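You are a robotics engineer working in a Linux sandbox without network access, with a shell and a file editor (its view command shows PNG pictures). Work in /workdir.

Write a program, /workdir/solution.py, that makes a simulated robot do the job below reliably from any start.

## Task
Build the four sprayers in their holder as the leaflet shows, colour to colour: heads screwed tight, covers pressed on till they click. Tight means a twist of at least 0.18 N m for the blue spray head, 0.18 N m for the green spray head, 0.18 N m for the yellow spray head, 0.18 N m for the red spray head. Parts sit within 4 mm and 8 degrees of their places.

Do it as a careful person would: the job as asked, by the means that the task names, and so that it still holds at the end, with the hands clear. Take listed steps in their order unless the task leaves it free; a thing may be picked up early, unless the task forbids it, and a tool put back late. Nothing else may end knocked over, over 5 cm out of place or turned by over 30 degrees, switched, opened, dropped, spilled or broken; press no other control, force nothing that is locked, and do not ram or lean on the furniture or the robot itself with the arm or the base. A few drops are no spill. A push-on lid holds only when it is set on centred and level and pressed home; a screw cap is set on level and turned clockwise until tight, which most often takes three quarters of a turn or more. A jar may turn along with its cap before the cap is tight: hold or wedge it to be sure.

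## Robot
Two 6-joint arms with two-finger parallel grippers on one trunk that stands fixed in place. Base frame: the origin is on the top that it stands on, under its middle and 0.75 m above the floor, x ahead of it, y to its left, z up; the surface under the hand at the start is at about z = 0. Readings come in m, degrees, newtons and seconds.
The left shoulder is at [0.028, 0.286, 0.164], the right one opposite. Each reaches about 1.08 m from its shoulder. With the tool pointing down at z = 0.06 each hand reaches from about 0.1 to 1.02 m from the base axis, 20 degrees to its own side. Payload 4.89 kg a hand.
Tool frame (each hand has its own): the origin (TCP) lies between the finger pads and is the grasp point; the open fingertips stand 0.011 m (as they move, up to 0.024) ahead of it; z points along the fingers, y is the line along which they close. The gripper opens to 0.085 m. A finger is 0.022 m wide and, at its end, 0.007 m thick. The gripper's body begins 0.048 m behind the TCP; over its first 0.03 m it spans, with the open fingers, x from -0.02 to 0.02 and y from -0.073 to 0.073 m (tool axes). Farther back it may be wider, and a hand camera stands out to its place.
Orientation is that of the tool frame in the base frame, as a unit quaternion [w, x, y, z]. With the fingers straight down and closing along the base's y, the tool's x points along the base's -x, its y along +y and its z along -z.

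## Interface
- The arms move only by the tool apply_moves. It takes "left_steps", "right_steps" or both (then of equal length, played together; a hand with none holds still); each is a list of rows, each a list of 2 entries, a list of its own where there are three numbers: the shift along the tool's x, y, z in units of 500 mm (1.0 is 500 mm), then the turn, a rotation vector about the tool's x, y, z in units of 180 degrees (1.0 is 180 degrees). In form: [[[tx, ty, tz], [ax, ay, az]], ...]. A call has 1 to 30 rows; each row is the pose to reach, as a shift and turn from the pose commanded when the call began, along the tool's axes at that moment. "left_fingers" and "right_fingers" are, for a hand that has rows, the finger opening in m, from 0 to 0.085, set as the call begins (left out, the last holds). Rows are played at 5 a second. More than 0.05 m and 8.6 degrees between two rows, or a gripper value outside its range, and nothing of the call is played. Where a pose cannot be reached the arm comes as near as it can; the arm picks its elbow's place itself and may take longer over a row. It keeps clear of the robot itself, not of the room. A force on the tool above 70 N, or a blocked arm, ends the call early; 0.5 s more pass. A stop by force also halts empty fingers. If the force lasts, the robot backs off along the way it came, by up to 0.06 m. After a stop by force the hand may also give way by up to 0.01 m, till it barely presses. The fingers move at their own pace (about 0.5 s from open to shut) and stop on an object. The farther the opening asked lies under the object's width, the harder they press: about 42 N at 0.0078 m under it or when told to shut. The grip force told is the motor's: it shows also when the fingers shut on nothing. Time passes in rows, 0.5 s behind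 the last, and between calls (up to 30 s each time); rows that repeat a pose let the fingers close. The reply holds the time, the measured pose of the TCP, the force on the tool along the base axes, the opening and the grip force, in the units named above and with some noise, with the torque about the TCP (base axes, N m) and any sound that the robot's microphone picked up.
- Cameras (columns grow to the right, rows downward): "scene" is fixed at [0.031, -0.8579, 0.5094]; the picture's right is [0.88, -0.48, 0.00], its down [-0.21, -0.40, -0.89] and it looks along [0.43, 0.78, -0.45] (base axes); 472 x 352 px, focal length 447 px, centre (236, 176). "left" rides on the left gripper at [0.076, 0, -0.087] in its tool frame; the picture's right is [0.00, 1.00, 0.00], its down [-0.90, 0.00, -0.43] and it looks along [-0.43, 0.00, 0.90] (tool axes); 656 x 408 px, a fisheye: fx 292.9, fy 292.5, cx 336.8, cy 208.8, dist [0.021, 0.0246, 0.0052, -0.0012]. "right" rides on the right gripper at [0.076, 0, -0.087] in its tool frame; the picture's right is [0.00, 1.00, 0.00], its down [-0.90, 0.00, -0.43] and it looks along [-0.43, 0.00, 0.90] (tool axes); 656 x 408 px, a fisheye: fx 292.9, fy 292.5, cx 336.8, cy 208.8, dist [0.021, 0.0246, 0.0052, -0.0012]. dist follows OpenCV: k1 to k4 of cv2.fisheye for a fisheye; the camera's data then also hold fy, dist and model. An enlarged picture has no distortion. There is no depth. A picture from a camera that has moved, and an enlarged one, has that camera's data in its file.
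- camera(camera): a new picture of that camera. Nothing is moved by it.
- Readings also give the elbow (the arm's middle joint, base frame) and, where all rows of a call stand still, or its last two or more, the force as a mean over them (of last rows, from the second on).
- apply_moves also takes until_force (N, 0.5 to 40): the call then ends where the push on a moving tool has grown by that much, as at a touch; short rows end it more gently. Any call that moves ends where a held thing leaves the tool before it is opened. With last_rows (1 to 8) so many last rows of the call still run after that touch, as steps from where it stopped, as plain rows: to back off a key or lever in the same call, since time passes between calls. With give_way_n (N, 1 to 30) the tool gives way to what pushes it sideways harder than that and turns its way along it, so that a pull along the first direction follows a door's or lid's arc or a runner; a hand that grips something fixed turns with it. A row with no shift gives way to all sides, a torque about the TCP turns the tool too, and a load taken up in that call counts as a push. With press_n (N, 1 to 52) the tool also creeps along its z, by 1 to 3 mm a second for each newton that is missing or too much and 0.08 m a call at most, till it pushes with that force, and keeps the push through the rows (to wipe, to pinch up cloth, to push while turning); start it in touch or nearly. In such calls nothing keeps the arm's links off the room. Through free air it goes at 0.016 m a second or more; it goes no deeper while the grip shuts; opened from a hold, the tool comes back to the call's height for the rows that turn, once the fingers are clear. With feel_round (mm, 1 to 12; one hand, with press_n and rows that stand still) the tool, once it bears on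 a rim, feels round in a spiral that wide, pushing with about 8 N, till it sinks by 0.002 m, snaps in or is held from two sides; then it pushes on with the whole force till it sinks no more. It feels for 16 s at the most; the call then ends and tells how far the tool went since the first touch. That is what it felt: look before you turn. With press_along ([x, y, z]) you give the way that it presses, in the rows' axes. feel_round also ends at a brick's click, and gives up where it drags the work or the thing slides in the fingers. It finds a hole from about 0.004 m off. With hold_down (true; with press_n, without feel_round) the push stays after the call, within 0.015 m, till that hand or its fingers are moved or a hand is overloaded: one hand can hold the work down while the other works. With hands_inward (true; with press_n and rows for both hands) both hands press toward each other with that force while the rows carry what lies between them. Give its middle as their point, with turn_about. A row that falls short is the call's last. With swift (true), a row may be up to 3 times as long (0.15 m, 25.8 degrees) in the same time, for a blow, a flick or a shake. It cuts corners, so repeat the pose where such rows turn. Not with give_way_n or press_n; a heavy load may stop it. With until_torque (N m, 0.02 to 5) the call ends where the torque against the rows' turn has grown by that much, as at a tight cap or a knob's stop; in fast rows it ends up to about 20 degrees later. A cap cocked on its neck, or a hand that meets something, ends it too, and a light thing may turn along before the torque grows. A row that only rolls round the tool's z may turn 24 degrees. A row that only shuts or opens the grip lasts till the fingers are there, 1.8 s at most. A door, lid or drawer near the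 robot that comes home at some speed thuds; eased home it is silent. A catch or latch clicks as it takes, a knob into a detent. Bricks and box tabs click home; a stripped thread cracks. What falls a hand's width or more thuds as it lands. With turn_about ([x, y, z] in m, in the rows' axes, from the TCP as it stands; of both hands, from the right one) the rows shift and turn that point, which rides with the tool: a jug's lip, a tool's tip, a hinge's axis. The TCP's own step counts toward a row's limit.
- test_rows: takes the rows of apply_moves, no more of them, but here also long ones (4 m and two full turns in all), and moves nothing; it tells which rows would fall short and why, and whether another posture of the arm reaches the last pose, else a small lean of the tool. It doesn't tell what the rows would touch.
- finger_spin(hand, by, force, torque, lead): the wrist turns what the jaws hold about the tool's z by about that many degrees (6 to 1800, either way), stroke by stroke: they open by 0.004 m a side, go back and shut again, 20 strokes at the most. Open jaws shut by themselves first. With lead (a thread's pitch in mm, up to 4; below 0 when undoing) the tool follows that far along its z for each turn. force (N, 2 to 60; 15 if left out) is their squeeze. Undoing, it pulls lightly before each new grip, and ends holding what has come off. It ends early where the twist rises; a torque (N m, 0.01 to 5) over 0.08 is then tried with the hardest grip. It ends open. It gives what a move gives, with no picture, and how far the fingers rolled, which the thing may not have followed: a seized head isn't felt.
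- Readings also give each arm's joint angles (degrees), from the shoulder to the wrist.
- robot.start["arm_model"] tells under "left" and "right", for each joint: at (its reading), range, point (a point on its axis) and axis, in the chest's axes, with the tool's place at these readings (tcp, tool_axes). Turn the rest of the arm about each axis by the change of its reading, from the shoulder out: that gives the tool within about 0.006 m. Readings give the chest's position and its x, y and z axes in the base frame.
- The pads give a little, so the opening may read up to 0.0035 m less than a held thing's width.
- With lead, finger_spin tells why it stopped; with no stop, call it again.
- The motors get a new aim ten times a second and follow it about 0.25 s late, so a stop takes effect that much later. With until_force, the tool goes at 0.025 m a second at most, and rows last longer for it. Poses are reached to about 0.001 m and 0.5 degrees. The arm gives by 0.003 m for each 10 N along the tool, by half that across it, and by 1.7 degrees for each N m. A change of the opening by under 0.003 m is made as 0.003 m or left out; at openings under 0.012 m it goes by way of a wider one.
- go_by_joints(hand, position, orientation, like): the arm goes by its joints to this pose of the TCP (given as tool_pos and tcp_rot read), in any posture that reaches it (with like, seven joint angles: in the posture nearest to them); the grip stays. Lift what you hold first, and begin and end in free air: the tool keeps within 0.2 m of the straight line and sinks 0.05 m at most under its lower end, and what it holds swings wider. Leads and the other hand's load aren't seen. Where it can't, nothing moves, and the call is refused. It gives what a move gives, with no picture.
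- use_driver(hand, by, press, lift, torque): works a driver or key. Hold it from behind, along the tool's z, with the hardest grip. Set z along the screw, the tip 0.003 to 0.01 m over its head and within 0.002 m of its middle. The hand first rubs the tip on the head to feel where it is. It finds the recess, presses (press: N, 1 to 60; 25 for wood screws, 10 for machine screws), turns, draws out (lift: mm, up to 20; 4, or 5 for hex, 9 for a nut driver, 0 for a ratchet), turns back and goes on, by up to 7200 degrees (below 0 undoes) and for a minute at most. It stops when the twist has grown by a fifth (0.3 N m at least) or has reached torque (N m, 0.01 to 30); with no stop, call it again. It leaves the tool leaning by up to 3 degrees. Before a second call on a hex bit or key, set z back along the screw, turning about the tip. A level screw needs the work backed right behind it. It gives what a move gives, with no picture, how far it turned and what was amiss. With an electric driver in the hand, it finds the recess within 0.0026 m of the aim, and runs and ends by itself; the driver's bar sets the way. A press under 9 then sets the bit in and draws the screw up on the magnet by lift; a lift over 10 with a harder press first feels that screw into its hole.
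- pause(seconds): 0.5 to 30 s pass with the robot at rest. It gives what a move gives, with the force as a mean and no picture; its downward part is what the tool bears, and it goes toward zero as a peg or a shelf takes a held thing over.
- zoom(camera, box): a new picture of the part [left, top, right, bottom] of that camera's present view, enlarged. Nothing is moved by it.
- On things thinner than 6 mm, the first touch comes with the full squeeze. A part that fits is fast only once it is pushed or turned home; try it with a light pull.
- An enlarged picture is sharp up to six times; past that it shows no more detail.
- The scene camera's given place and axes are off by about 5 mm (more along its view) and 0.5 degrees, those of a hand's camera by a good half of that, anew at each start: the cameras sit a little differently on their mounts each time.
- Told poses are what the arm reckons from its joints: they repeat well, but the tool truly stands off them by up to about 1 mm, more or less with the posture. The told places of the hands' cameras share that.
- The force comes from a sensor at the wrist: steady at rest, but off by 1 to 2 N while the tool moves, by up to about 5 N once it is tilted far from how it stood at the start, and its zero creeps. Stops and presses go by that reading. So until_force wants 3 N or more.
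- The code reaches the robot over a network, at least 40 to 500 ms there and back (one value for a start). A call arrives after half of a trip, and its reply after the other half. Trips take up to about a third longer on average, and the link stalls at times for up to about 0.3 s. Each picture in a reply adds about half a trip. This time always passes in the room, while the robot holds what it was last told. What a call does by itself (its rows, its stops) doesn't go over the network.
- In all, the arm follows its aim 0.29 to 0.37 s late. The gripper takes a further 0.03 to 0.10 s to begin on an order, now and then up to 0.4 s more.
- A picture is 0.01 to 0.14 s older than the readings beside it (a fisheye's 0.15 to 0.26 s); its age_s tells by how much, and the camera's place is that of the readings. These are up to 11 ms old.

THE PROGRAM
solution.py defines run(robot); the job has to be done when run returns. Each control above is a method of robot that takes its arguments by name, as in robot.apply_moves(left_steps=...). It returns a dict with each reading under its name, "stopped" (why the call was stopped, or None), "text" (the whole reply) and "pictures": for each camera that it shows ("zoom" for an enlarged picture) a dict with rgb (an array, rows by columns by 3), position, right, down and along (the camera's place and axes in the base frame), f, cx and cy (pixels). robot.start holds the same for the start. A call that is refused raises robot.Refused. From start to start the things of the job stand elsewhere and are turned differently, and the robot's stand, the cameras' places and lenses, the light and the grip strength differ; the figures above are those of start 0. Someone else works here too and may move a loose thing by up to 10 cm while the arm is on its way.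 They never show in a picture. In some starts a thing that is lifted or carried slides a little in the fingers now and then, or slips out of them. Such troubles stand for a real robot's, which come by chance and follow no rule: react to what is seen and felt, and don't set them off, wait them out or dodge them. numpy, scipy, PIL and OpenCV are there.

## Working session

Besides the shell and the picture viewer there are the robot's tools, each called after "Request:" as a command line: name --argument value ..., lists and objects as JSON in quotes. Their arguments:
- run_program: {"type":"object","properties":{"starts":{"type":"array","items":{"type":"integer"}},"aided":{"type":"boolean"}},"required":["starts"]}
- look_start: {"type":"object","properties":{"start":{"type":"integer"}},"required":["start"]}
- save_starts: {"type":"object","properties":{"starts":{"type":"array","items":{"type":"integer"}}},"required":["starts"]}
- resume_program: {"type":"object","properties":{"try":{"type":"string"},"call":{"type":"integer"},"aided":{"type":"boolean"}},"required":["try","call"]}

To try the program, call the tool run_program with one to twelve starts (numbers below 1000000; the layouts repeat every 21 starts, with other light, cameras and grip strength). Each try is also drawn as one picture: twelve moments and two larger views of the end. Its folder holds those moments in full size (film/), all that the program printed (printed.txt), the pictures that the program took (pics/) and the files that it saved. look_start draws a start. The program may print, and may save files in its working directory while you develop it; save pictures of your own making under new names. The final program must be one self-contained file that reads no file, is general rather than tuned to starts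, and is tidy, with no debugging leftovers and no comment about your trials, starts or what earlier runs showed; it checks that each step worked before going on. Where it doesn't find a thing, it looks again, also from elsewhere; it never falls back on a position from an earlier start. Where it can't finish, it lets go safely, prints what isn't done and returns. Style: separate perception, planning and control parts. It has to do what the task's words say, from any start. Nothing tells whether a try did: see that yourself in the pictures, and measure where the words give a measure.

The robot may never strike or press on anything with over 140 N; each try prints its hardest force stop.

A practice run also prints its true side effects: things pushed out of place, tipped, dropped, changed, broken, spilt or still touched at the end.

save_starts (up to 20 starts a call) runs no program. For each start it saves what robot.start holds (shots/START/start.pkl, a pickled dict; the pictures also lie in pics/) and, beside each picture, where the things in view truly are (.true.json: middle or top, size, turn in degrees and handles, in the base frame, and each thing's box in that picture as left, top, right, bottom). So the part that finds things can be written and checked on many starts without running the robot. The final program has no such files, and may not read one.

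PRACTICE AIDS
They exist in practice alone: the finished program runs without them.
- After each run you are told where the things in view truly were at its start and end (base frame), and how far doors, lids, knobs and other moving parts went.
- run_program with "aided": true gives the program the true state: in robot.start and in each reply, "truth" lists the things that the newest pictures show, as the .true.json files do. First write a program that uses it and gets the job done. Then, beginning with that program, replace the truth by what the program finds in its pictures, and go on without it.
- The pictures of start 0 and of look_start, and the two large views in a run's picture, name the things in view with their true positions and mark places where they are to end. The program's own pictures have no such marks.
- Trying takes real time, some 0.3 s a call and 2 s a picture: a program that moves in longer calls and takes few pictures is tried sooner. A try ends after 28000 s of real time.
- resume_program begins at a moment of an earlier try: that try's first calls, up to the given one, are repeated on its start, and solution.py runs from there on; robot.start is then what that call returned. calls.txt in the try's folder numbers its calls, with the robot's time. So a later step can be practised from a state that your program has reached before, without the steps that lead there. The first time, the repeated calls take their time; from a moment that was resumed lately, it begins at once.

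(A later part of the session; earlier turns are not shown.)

```bash
cd /workdir && for s in 9 13; do echo "#### $s"; grep -E "^(==|!!|--)" runs/026_start$s/log.txt | grep -v "^==" | cut -c1-170; done
```

```text
#### 9
-- pick red bottle [430 -50 73] left cost 0.1 slant 0 w 44 open 64 release 64 to [343.9 -234.9 6.1]
-- lowered red bottle True calls 2 at [0.0 0.0 1.4] seat [0.0 0.0 0.0]
-- pick yellow bottle [432 -539 73] right cost 0.4 slant 0 w 44 open 64 release 64 to [343.8 -125.3 6.1]
-- lowered yellow bottle True calls 2 at [0.0 0.0 0.6] seat [0.0 0.0 0.0]
-- pick green bottle [421 69 73] left cost 0.2 slant 0 w 44 open 64 release 64 to [343.7 -15.7 6.2]
-- lowered green bottle True calls 2 at [0.0 0.0 0.3] seat [0.0 0.0 0.0]
-- pick blue bottle [267 -62 72] left cost 0.1 slant 0 w 44 open 64 release 64 to [343.5 93.9 6.2]
-- lowered blue bottle True calls 2 at [0.0 0.0 0.3] seat [0.0 0.0 0.0]
-- pick red neck ring [469 -446 6] right cost 2.7 slant 0 w 41 open 61 release 61 to [343.9 -234.9 122.1]
-- lowered red neck ring True calls 2 at [0.0 0.0 -0.4] seat [0.0 0.0 0.0]
-- pick yellow neck ring [220 -258 6] left cost 0.7 slant 0 w 41 open 61 release 61 to [343.8 -125.3 122.1]
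-- lowered yellow neck ring True calls 2 at [0.0 0.0 -0.4] seat [0.0 0.0 0.0]
-- pick green neck ring [467 -207 5] right cost 0.7 slant 0 w 41 open 61 release 61 to [343.7 -15.7 122.2]
-- lowered green neck ring True calls 6 at [0.0 -1.2 1.0] seat [0.0 0.0 0.0]
-- pick blue neck ring [257 -157 6] left cost 0.7 slant 0 w 41 open 61 release 61 to [343.5 93.9 122.2]
-- lowered blue neck ring True calls 2 at [0.0 0.0 -0.3] seat [0.0 0.0 0.0]
-- pick dip tube [266 -382 84] left cost 0.4 slant 0 w 12 open 32 release 32 to [343.9 -234.9 16.1]
-- lowered dip tube True calls 3 at [0.0 0.0 -1.1] seat [0.0 0.0 0.0]
-- pick dip tube [402 -382 84] right cost 0.5 slant 0 w 12 open 32 release 32 to [343.8 -125.3 16.1]
-- lowered dip tube True calls 3 at [0.0 0.0 0.2] seat [0.0 0.0 0.0]
-- pick dip tube [334 -380 83] left cost 0.5 slant 0 w 12 open 32 release 32 to [343.7 -15.7 16.2]
-- lowered dip tube True calls 3 at [0.0 0.0 -0.7] seat [0.0 0.0 0.0]
-- pick dip tube [472 -382 84] right cost 0.4 slant 0 w 12 open 32 release 32 to [343.5 93.9 16.2]
-- lowered dip tube True calls 3 at [0.0 -0.0 -0.2] seat [0.0 0.0 0.0]
-- pick red spray head [488 179 29] left cost 0.4 slant 0 w 24 open 44 release 44 to [343.9 -234.9 134.1]
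-- lowered red spray head True calls 2 at [0.0 0.0 5.6] seat [0.4 -0.5 0.0]
-- screwed red spray head heading -109.7 Tz 0.45
-- pick yellow spray head [529 267 29] right cost 0.9 slant 0 w 24 open 44 release 44 to [343.8 -125.3 134.1]
-- lowered yellow spray head True calls 2 at [0.0 0.0 7.8] seat [0.5 -0.2 0.0]
-- screwed yellow spray head heading 144.2 Tz 0.42
-- pick green spray head [295 233 37] right cost 0.6 slant 0 w 24 open 44 release 44 to [343.7 -15.7 134.2]
-- lowered green spray head True calls 6 at [1.2 0.1 6.5] seat [1.1 -0.3 0.0]
-- screwed green spray head heading -112.6 Tz 0.70
-- pick blue spray head [394 179 29] right cost 0.6 slant 0 w 24 open 44 release 44 to [343.5 93.9 134.2]
-- lowered blue spray head True calls 2 at [0.0 0.0 7.5] seat [1.0 0.4 0.0]
-- screwed blue spray head heading -105.7 Tz 0.50
-- pick red pump cover [99 -58 8] left cost 3.3 slant 10 w 26 open 46 release 46 to [342.5 -239.6 181.2]
-- lowered red pump cover True calls 3 at [0.0 0.0 -0.6] seat [0.0 0.0 0.0]
-- pick yellow pump cover [120 301 8] right cost 8.6 slant 10 w 61 open 81 release 81 to [342.0 -123.6 181.2]
-- lowered yellow pump cover True calls 3 at [0.0 0.0 -0.1] seat [0.0 0.0 0.0]
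-- pick green pump cover [379 335 8] right cost 0.5 slant 0 w 26 open 46 release 46 to [343.3 -19.8 181.2]
!! TROUBLE the green pump cover is no longer where it was
-- pick green pump cover [431 380 8] right cost 0.7 slant 0 w 26 open 46 release 46 to [343.3 -19.8 181.2]
-- lowered green pump cover True calls 3 at [0.0 0.0 -0.2] seat [0.0 0.0 0.0]
-- pick blue pump cover [95 176 8] right cost 0.5 slant 0 w 26 open 46 release 46 to [344.0 90.7 181.2]
-- lowered blue pump cover True calls 3 at [0.0 0.0 -0.2] seat [0.0 0.0 0.0]
#### 13
-- pick red bottle [381 254 73] right cost 0.3 slant 0 w 44 open 64 release 64 to [294.6 -83.4 6.1]
-- lowered red bottle True calls 4 at [0.0 -2.5 5.7] seat [0.0 0.0 0.0]
-- pick yellow bottle [163 -94 73] left cost 0.3 slant 0 w 44 open 64 release 64 to [294.7 26.2 6.1]
-- lowered yellow bottle True calls 4 at [0.0 -2.5 7.6] seat [0.0 0.0 0.0]
-- pick green bottle [275 508 73] left cost 1.7 slant 0 w 44 open 64 release 64 to [294.7 135.8 6.2]
-- lowered green bottle True calls 2 at [0.0 0.0 0.2] seat [0.0 0.0 0.0]
-- pick blue bottle [404 78 73] right cost 0.2 slant 0 w 44 open 64 release 64 to [294.7 245.4 6.2]
-- lowered blue bottle True calls 4 at [-0.0 -2.5 7.0] seat [0.0 0.0 0.0]
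-- pick red neck ring [325 -325 5] left cost 0.7 slant 0 w 41 open 61 release 61 to [294.6 -83.4 122.1]
-- lowered red neck ring True calls 2 at [0.0 0.0 0.1] seat [0.0 0.0 0.0]
-- pick yellow neck ring [101 116 5] right cost 0.7 slant 0 w 41 open 61 release 61 to [294.7 26.2 122.1]
-- lowered yellow neck ring True calls 6 at [-0.0 -1.2 1.3] seat [0.0 0.0 0.0]
-- pick green neck ring [48 -191 5] left cost 2.1 slant 10 w 41 open 61 release 61 to [294.7 135.8 122.2]
-- lowered green neck ring True calls 2 at [0.0 0.0 -0.1] seat [0.0 0.0 0.0]
-- pick blue neck ring [224 14 6] right cost 2.9 slant 10 w 41 open 61 release 61 to [294.7 245.4 122.2]
!! TROUBLE the blue neck ring has slipped
-- pick blue neck ring [203 58 6] right cost 0.8 slant 0 w 41 open 61 release 61 to [294.7 245.4 122.2]
-- lowered blue neck ring True calls 2 at [0.0 0.0 -0.3] seat [0.0 0.0 0.0]
-- pick dip tube [217 -230 83] left cost 0.4 slant 0 w 12 open 32 release 32 to [294.6 -83.4 16.1]
-- lowered dip tube True calls 3 at [0.0 0.0 -0.1] seat [0.0 0.0 0.0]
-- pick dip tube [423 -230 83] left cost 0.4 slant 0 w 12 open 32 release 32 to [294.7 26.2 16.1]
-- lowered dip tube True calls 3 at [0.0 -0.0 -0.4] seat [0.0 0.0 0.0]
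-- pick dip tube [284 -230 83] left cost 0.4 slant 0 w 12 open 32 release 32 to [294.7 135.8 16.2]
-- lowered dip tube True calls 3 at [0.0 0.0 0.4] seat [0.0 0.0 0.0]
-- pick dip tube [352 -231 83] right cost 0.5 slant 0 w 12 open 32 release 32 to [294.7 245.4 16.2]
-- lowered dip tube True calls 3 at [0.0 0.0 -0.1] seat [0.0 0.0 0.0]
-- pick red spray head [327 407 37] right cost 0.8 slant 0 w 24 open 44 release 44 to [294.6 -83.4 134.1]
-- lowered red spray head True calls 6 at [-1.2 -0.1 6.2] seat [0.2 -0.0 0.0]
-- screwed red spray head heading -123.7 Tz 0.48
-- pick yellow spray head [475 515 29] left cost 0.5 slant 0 w 24 open 44 release 44 to [294.7 26.2 134.1]
-- lowered yellow spray head True calls 4 at [-1.2 -0.1 5.7] seat [1.2 0.0 0.0]
-- screwed yellow spray head heading -159.7 Tz 0.47
-- pick green spray head [406 173 29] left cost 0.3 slant 0 w 24 open 44 release 44 to [294.7 135.8 134.2]
-- lowered green spray head True calls 14 at [0.7 -1.0 7.7] seat [0.6 -0.6 0.0]
-- screwed green spray head heading 67.0 Tz 0.46
-- pick blue spray head [514 366 29] left cost 0.6 slant 0 w 24 open 44 release 44 to [294.7 245.4 134.2]
-- lowered blue spray head True calls 10 at [-0.5 -1.1 6.0] seat [0.6 0.1 0.0]
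-- screwed blue spray head heading -154.6 Tz 0.44
-- pick red pump cover [176 149 8] right cost 0.6 slant 0 w 26 open 46 release 46 to [293.3 -87.8 181.1]
-- lowered red pump cover True calls 3 at [0.0 0.0 0.3] seat [0.0 0.0 0.0]
-- pick yellow pump cover [125 256 8] right cost 0.5 slant 0 w 26 open 46 release 46 to [290.6 23.9 181.1]
-- lowered yellow pump cover True calls 3 at [0.0 0.0 0.1] seat [0.0 0.0 0.0]
-- pick green pump cover [59 228 8] right cost 0.5 slant 0 w 26 open 46 release 46 to [296.4 139.1 181.2]
-- lowered green pump cover True calls 3 at [0.0 0.0 -0.0] seat [0.0 0.0 0.0]
-- pick blue pump cover [231 344 8] right cost 6.2 slant 0 w 61 open 81 release 81 to [291.7 243.8 181.2]
-- lowered blue pump cover True calls 3 at [0.0 0.0 -0.1] seat [0.0 0.0 0.0]
```

```bash
cd /workdir && for s in 0 4; do echo "#### $s"; grep -E "^(==|!!|--)" runs/026_start$s/log.txt | grep -v "^==" | cut -c1-170 | uniq -c | head -70; done
```

```text
#### 0
      1 -- pick red bottle [419 -5 73] left cost 0.1 slant 0 w 44 open 64 release 64 to [345.5 -233.6 6.2]
      1 -- lowered red bottle True calls 2 at [0.0 0.0 1.1] seat [0.0 0.0 0.0]
      1 -- pick yellow bottle [281 -467 73] left cost 1.7 slant 10 w 44 open 64 release 64 to [345.4 -124.0 6.2]
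      1 !! TROUBLE the left arm finds no free way
      1 -- pick yellow bottle [282 -468 177] right cost 1.9 slant 10 w 44 open 64 release 64 to [345.4 -124.0 6.2]
      1 !! TROUBLE the right arm finds no free way
      1 -- pick yellow bottle [282 -468 177] right cost 1.9 slant 10 w 44 open 64 release 64 to [345.4 -124.0 6.2]
      1 !! TROUBLE the right arm finds no free way
      1 -- pick yellow bottle [282 -468 177] right cost 1.9 slant 10 w 44 open 64 release 64 to [345.4 -124.0 6.2]
      1 !! TROUBLE the right arm finds no free way
      1 -- pick yellow bottle [282 -468 177] right cost 1.9 slant 10 w 44 open 64 release 64 to [345.4 -124.0 6.2]
      1 !! TROUBLE the right arm finds no free way
      1 -- pick yellow bottle [282 -468 177] right cost 1.9 slant 10 w 44 open 64 release 64 to [345.4 -124.0 6.2]
      1 !! TROUBLE the right arm finds no free way
      1 -- pick yellow bottle [282 -468 177] right cost 1.9 slant 10 w 44 open 64 release 64 to [345.4 -124.0 6.2]
      1 !! TROUBLE the right arm finds no free way
      1 -- pick yellow bottle [282 -468 177] right cost 1.9 slant 10 w 44 open 64 release 64 to [345.4 -124.0 6.2]
      1 !! TROUBLE the right arm finds no free way
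      1 -- pick yellow bottle [282 -468 177] right cost 1.9 slant 10 w 44 open 64 release 64 to [345.4 -124.0 6.2]
      1 !! TROUBLE the right arm finds no free way
      1 -- pick yellow bottle [282 -468 177] right cost 1.9 slant 10 w 44 open 64 release 64 to [345.4 -124.0 6.2]
      1 !! TROUBLE the right arm finds no free way
      1 -- pick yellow bottle [282 -468 177] right cost 1.9 slant 10 w 44 open 64 release 64 to [345.4 -124.0 6.2]
      1 !! TROUBLE the right arm finds no free way
      1 -- pick yellow bottle [282 -468 177] right cost 1.9 slant 10 w 44 open 64 release 64 to [345.4 -124.0 6.2]
      1 !! TROUBLE the right arm finds no free way
      1 -- pick yellow bottle [282 -468 177] right cost 1.9 slant 10 w 44 open 64 release 64 to [345.4 -124.0 6.2]
      1 !! TROUBLE the right arm finds no free way
      1 -- pick yellow bottle [282 -468 177] right cost 1.9 slant 10 w 44 open 64 release 64 to [345.4 -124.0 6.2]
      1 !! TROUBLE the right arm finds no free way
      1 -- pick yellow bottle [282 -468 176] right cost 1.9 slant 10 w 44 open 64 release 64 to [345.4 -124.0 6.2]
      1 !! TROUBLE the right arm finds no free way
      1 -- pick yellow bottle [282 -468 177] right cost 1.9 slant 10 w 44 open 64 release 64 to [345.4 -124.0 6.2]
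      1 !! TROUBLE the right arm finds no free way
      1 -- pick yellow bottle [282 -468 177] right cost 1.9 slant 10 w 44 open 64 release 64 to [345.4 -124.0 6.2]
      1 !! TROUBLE the right arm finds no free way
      1 -- pick yellow bottle [282 -468 177] right cost 1.9 slant 10 w 44 open 64 release 64 to [345.4 -124.0 6.2]
      1 !! TROUBLE the right arm finds no free way
      1 -- pick yellow bottle [282 -468 177] right cost 1.9 slant 10 w 44 open 64 release 64 to [345.4 -124.0 6.2]
      1 !! TROUBLE the right arm finds no free way
      1 -- pick yellow bottle [282 -468 177] right cost 1.9 slant 10 w 44 open 64 release 64 to [345.4 -124.0 6.2]
      1 !! TROUBLE the right arm finds no free way
      1 -- pick yellow bottle [282 -468 177] right cost 1.9 slant 10 w 44 open 64 release 64 to [345.4 -124.0 6.2]
      1 !! TROUBLE the right arm finds no free way
      1 -- pick yellow bottle [282 -468 177] right cost 1.9 slant 10 w 44 open 64 release 64 to [345.4 -124.0 6.2]
      1 !! TROUBLE the right arm finds no free way
      1 -- pick yellow bottle [282 -468 177] right cost 1.9 slant 10 w 44 open 64 release 64 to [345.4 -124.0 6.2]
      1 !! TROUBLE the right arm finds no free way
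      1 -- pick yellow bottle [282 -468 177] right cost 1.9 slant 10 w 44 open 64 release 64 to [345.4 -124.0 6.2]
      1 !! TROUBLE the right arm finds no free way
      1 -- pick yellow bottle [282 -468 177] right cost 1.9 slant 10 w 44 open 64 release 64 to [345.4 -124.0 6.2]
      1 !! TROUBLE the right arm finds no free way
      1 -- pick yellow bottle [282 -468 177] right cost 1.9 slant 10 w 44 open 64 release 64 to [345.4 -124.0 6.2]
      1 !! TROUBLE the right arm finds no free way
      1 -- pick yellow bottle [282 -468 177] right cost 1.9 slant 10 w 44 open 64 release 64 to [345.4 -124.0 6.2]
      1 !! TROUBLE the right arm finds no free way
      1 -- pick yellow bottle [282 -468 177] right cost 1.9 slant 10 w 44 open 64 release 64 to [345.4 -124.0 6.2]
      1 !! TROUBLE the right arm finds no free way
      1 -- pick yellow bottle [282 -468 177] right cost 1.9 slant 10 w 44 open 64 release 64 to [345.4 -124.0 6.2]
      1 !! TROUBLE the right arm finds no free way
      1 -- pick yellow bottle [282 -468 177] right cost 1.9 slant 10 w 44 open 64 release 64 to [345.4 -124.0 6.2]
      1 !! TROUBLE the right arm finds no free way
      1 -- pick yellow bottle [282 -468 177] right cost 1.9 slant 10 w 44 open 64 release 64 to [345.4 -124.0 6.2]
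      1 !! TROUBLE the right arm finds no free way
      1 -- pick yellow bottle [282 -468 177] right cost 1.9 slant 10 w 44 open 64 release 64 to [345.4 -124.0 6.2]
      1 !! TROUBLE the right arm finds no free way
      1 -- pick yellow bottle [282 -468 177] right cost 1.9 slant 10 w 44 open 64 release 64 to [345.4 -124.0 6.2]
      1 !! TROUBLE the right arm finds no free way
      1 -- pick yellow bottle [282 -468 177] right cost 1.9 slant 10 w 44 open 64 release 64 to [345.4 -124.0 6.2]
      1 !! TROUBLE the right arm finds no free way
#### 4
      1 -- pick red bottle [567 -298 73] left cost 1.2 slant 0 w 56 open 76 release 76 to [345.5 -183.6 6.2]
      1 !! TROUBLE the way to the red bottle is no longer free
      1 -- pick red bottle [567 -299 73] right cost 1.2 slant 0 w 56 open 76 release 76 to [345.5 -183.6 6.2]
      1 -- lowered red bottle True calls 8 at [-1.2 2.2 1.5] seat [0.0 0.0 0.0]
      1 -- pick yellow bottle [354 -427 73] right cost 1.1 slant 0 w 44 open 64 release 64 to [345.5 -74.0 6.2]
      1 -- lowered yellow bottle True calls 2 at [0.0 0.0 0.9] seat [0.0 0.0 0.0]
      1 -- pick green bottle [460 -66 73] left cost 0.0 slant 0 w 44 open 64 release 64 to [345.5 35.6 6.2]
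      1 -- lowered green bottle True calls 2 at [0.0 0.0 1.6] seat [0.0 0.0 0.0]
      1 -- pick blue bottle [446 -217 73] right cost 0.2 slant 0 w 44 open 64 release 64 to [345.5 145.2 6.2]
      1 -- lowered blue bottle True calls 2 at [0.0 0.0 1.2] seat [0.0 0.0 0.0]
      1 -- pick red neck ring [236 -60 5] left cost 0.7 slant 0 w 41 open 61 release 61 to [345.5 -183.6 122.2]
      1 -- lowered red neck ring True calls 2 at [0.0 0.0 -0.3] seat [0.0 0.0 0.0]
      1 -- pick yellow neck ring [163 -220 5] left cost 0.7 slant 0 w 41 open 61 release 61 to [345.5 -74.0 122.2]
      1 -- lowered yellow neck ring True calls 2 at [0.0 0.0 -0.3] seat [0.0 0.0 0.0]
      1 -- pick green neck ring [165 -289 5] left cost 0.7 slant 0 w 41 open 61 release 61 to [345.5 35.6 122.2]
      1 -- lowered green neck ring True calls 2 at [0.0 0.0 0.1] seat [0.0 0.0 0.0]
      1 -- pick blue neck ring [100 36 6] right cost 5.0 slant 20 w 41 open 61 release 61 to [345.5 145.2 122.2]
      1 -- lowered blue neck ring True calls 14 at [-0.8 0.8 -2.0] seat [0.0 0.0 0.0]
      1 -- pick dip tube [267 -330 83] left cost 0.4 slant 0 w 12 open 32 release 32 to [345.5 -183.6 16.2]
      1 -- lowered dip tube True calls 3 at [0.0 0.0 -0.4] seat [0.0 0.0 0.0]
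      1 -- pick dip tube [473 -329 83] right cost 0.4 slant 0 w 12 open 32 release 32 to [345.5 -74.0 16.2]
      1 -- lowered dip tube True calls 3 at [0.0 0.0 -0.7] seat [0.0 0.0 0.0]
      1 -- pick dip tube [404 -330 83] left cost 0.4 slant 0 w 12 open 32 release 32 to [345.5 35.6 16.2]
      1 -- lowered dip tube True calls 3 at [0.0 0.0 0.7] seat [0.0 0.0 0.0]
      1 -- pick dip tube [336 -328 83] left cost 0.4 slant 0 w 12 open 32 release 32 to [345.5 145.2 16.2]
      1 -- lowered dip tube True calls 3 at [0.0 0.0 0.9] seat [0.0 0.0 0.0]
      1 -- pick red spray head [337 305 37] right cost 0.4 slant 0 w 24 open 44 release 44 to [345.5 -183.6 134.2]
      1 -- lowered red spray head True calls 4 at [-1.2 -0.1 6.3] seat [0.3 0.9 0.0]
      1 -- screwed red spray head heading -135.7 Tz 0.68
      1 -- pick yellow spray head [595 306 29] left cost 1.1 slant 0 w 24 open 44 release 44 to [345.5 -74.0 134.2]
      1 -- lowered yellow spray head True calls 8 at [-0.7 1.0 6.2] seat [0.3 -0.6 0.0]
      1 -- screwed yellow spray head heading -148.0 Tz 0.46
      1 -- pick blue spray head [532 402 29] left cost 4.8 slant 0 w 24 open 44 release 44 to [345.5 145.2 134.2]
      1 -- lowered blue spray head True calls 8 at [0.7 -1.0 5.4] seat [0.4 0.5 0.0]
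      1 -- screwed blue spray head heading -169.4 Tz 0.43
      1 -- pick green spray head [186 284 16] right cost 9.7 slant 0 w 78 open 85 release 85 to [218.7 136.0 20.8]
      1 -- pick green spray head [200 160 16] right cost 12.4 slant 40 w 78 open 85 release 85 to [145.7 230.1 0.0]
      1 !! TROUBLE the right arm finds no free way
      1 -- pick green spray head [200 160 16] right cost 12.4 slant 40 w 78 open 85 release 85 to [145.7 230.1 0.0]
      1 !! TROUBLE the right arm finds no free way
      1 -- pick green spray head [200 160 16] right cost 12.4 slant 40 w 78 open 85 release 85 to [145.7 230.1 0.0]
      1 !! TROUBLE the right arm finds no free way
      1 -- pick green spray head [200 160 16] right cost 12.4 slant 40 w 78 open 85 release 85 to [145.7 230.1 0.0]
      1 !! TROUBLE the right arm finds no free way
      1 -- pick green spray head [200 160 16] right cost 12.4 slant 40 w 78 open 85 release 85 to [145.7 230.1 0.0]
      1 !! TROUBLE the right arm finds no free way
      1 -- pick green spray head [200 160 16] right cost 12.4 slant 40 w 78 open 85 release 85 to [145.7 230.1 0.0]
      1 !! TROUBLE the right arm finds no free way
      1 -- pick green spray head [200 160 16] right cost 12.4 slant 40 w 78 open 85 release 85 to [145.7 230.1 0.0]
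      1 !! TROUBLE the right arm finds no free way
      1 -- pick green spray head [200 160 16] right cost 12.4 slant 40 w 78 open 85 release 85 to [145.7 230.1 0.0]
      1 !! TROUBLE the right arm finds no free way
      1 -- pick green spray head [200 160 16] right cost 12.4 slant 40 w 78 open 85 release 85 to [145.7 230.1 0.0]
      1 !! TROUBLE the right arm finds no free way
      1 -- pick green spray head [200 160 16] right cost 12.4 slant 40 w 78 open 85 release 85 to [145.7 230.1 0.0]
      1 !! TROUBLE the right arm finds no free way
      1 -- pick green spray head [200 160 16] right cost 12.4 slant 40 w 78 open 85 release 85 to [145.7 230.1 0.0]
      1 !! TROUBLE the right arm finds no free way
      1 -- pick green spray head [200 160 16] right cost 12.4 slant 40 w 78 open 85 release 85 to [145.7 230.1 0.0]
      1 !! TROUBLE the right arm finds no free way
      1 -- pick green spray head [200 160 16] right cost 12.4 slant 40 w 78 open 85 release 85 to [145.7 230.1 0.0]
      1 !! TROUBLE the right arm finds no free way
      1 -- pick green spray head [200 160 16] right cost 12.4 slant 40 w 78 open 85 release 85 to [145.7 230.1 0.0]
      1 !! TROUBLE the right arm finds no free way
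      1 -- pick green spray head [200 160 16] right cost 12.4 slant 40 w 78 open 85 release 85 to [145.7 230.1 0.0]
      1 !! TROUBLE the right arm finds no free way
      1 -- pick green spray head [200 160 16] right cost 12.4 slant 40 w 78 open 85 release 85 to [145.7 230.1 0.0]
      1 !! TROUBLE the right arm finds no free way
      1 -- pick green spray head [200 160 16] right cost 12.4 slant 40 w 78 open 85 release 85 to [145.7 230.1 0.0]
      1 !! TROUBLE the right arm finds no free way
```

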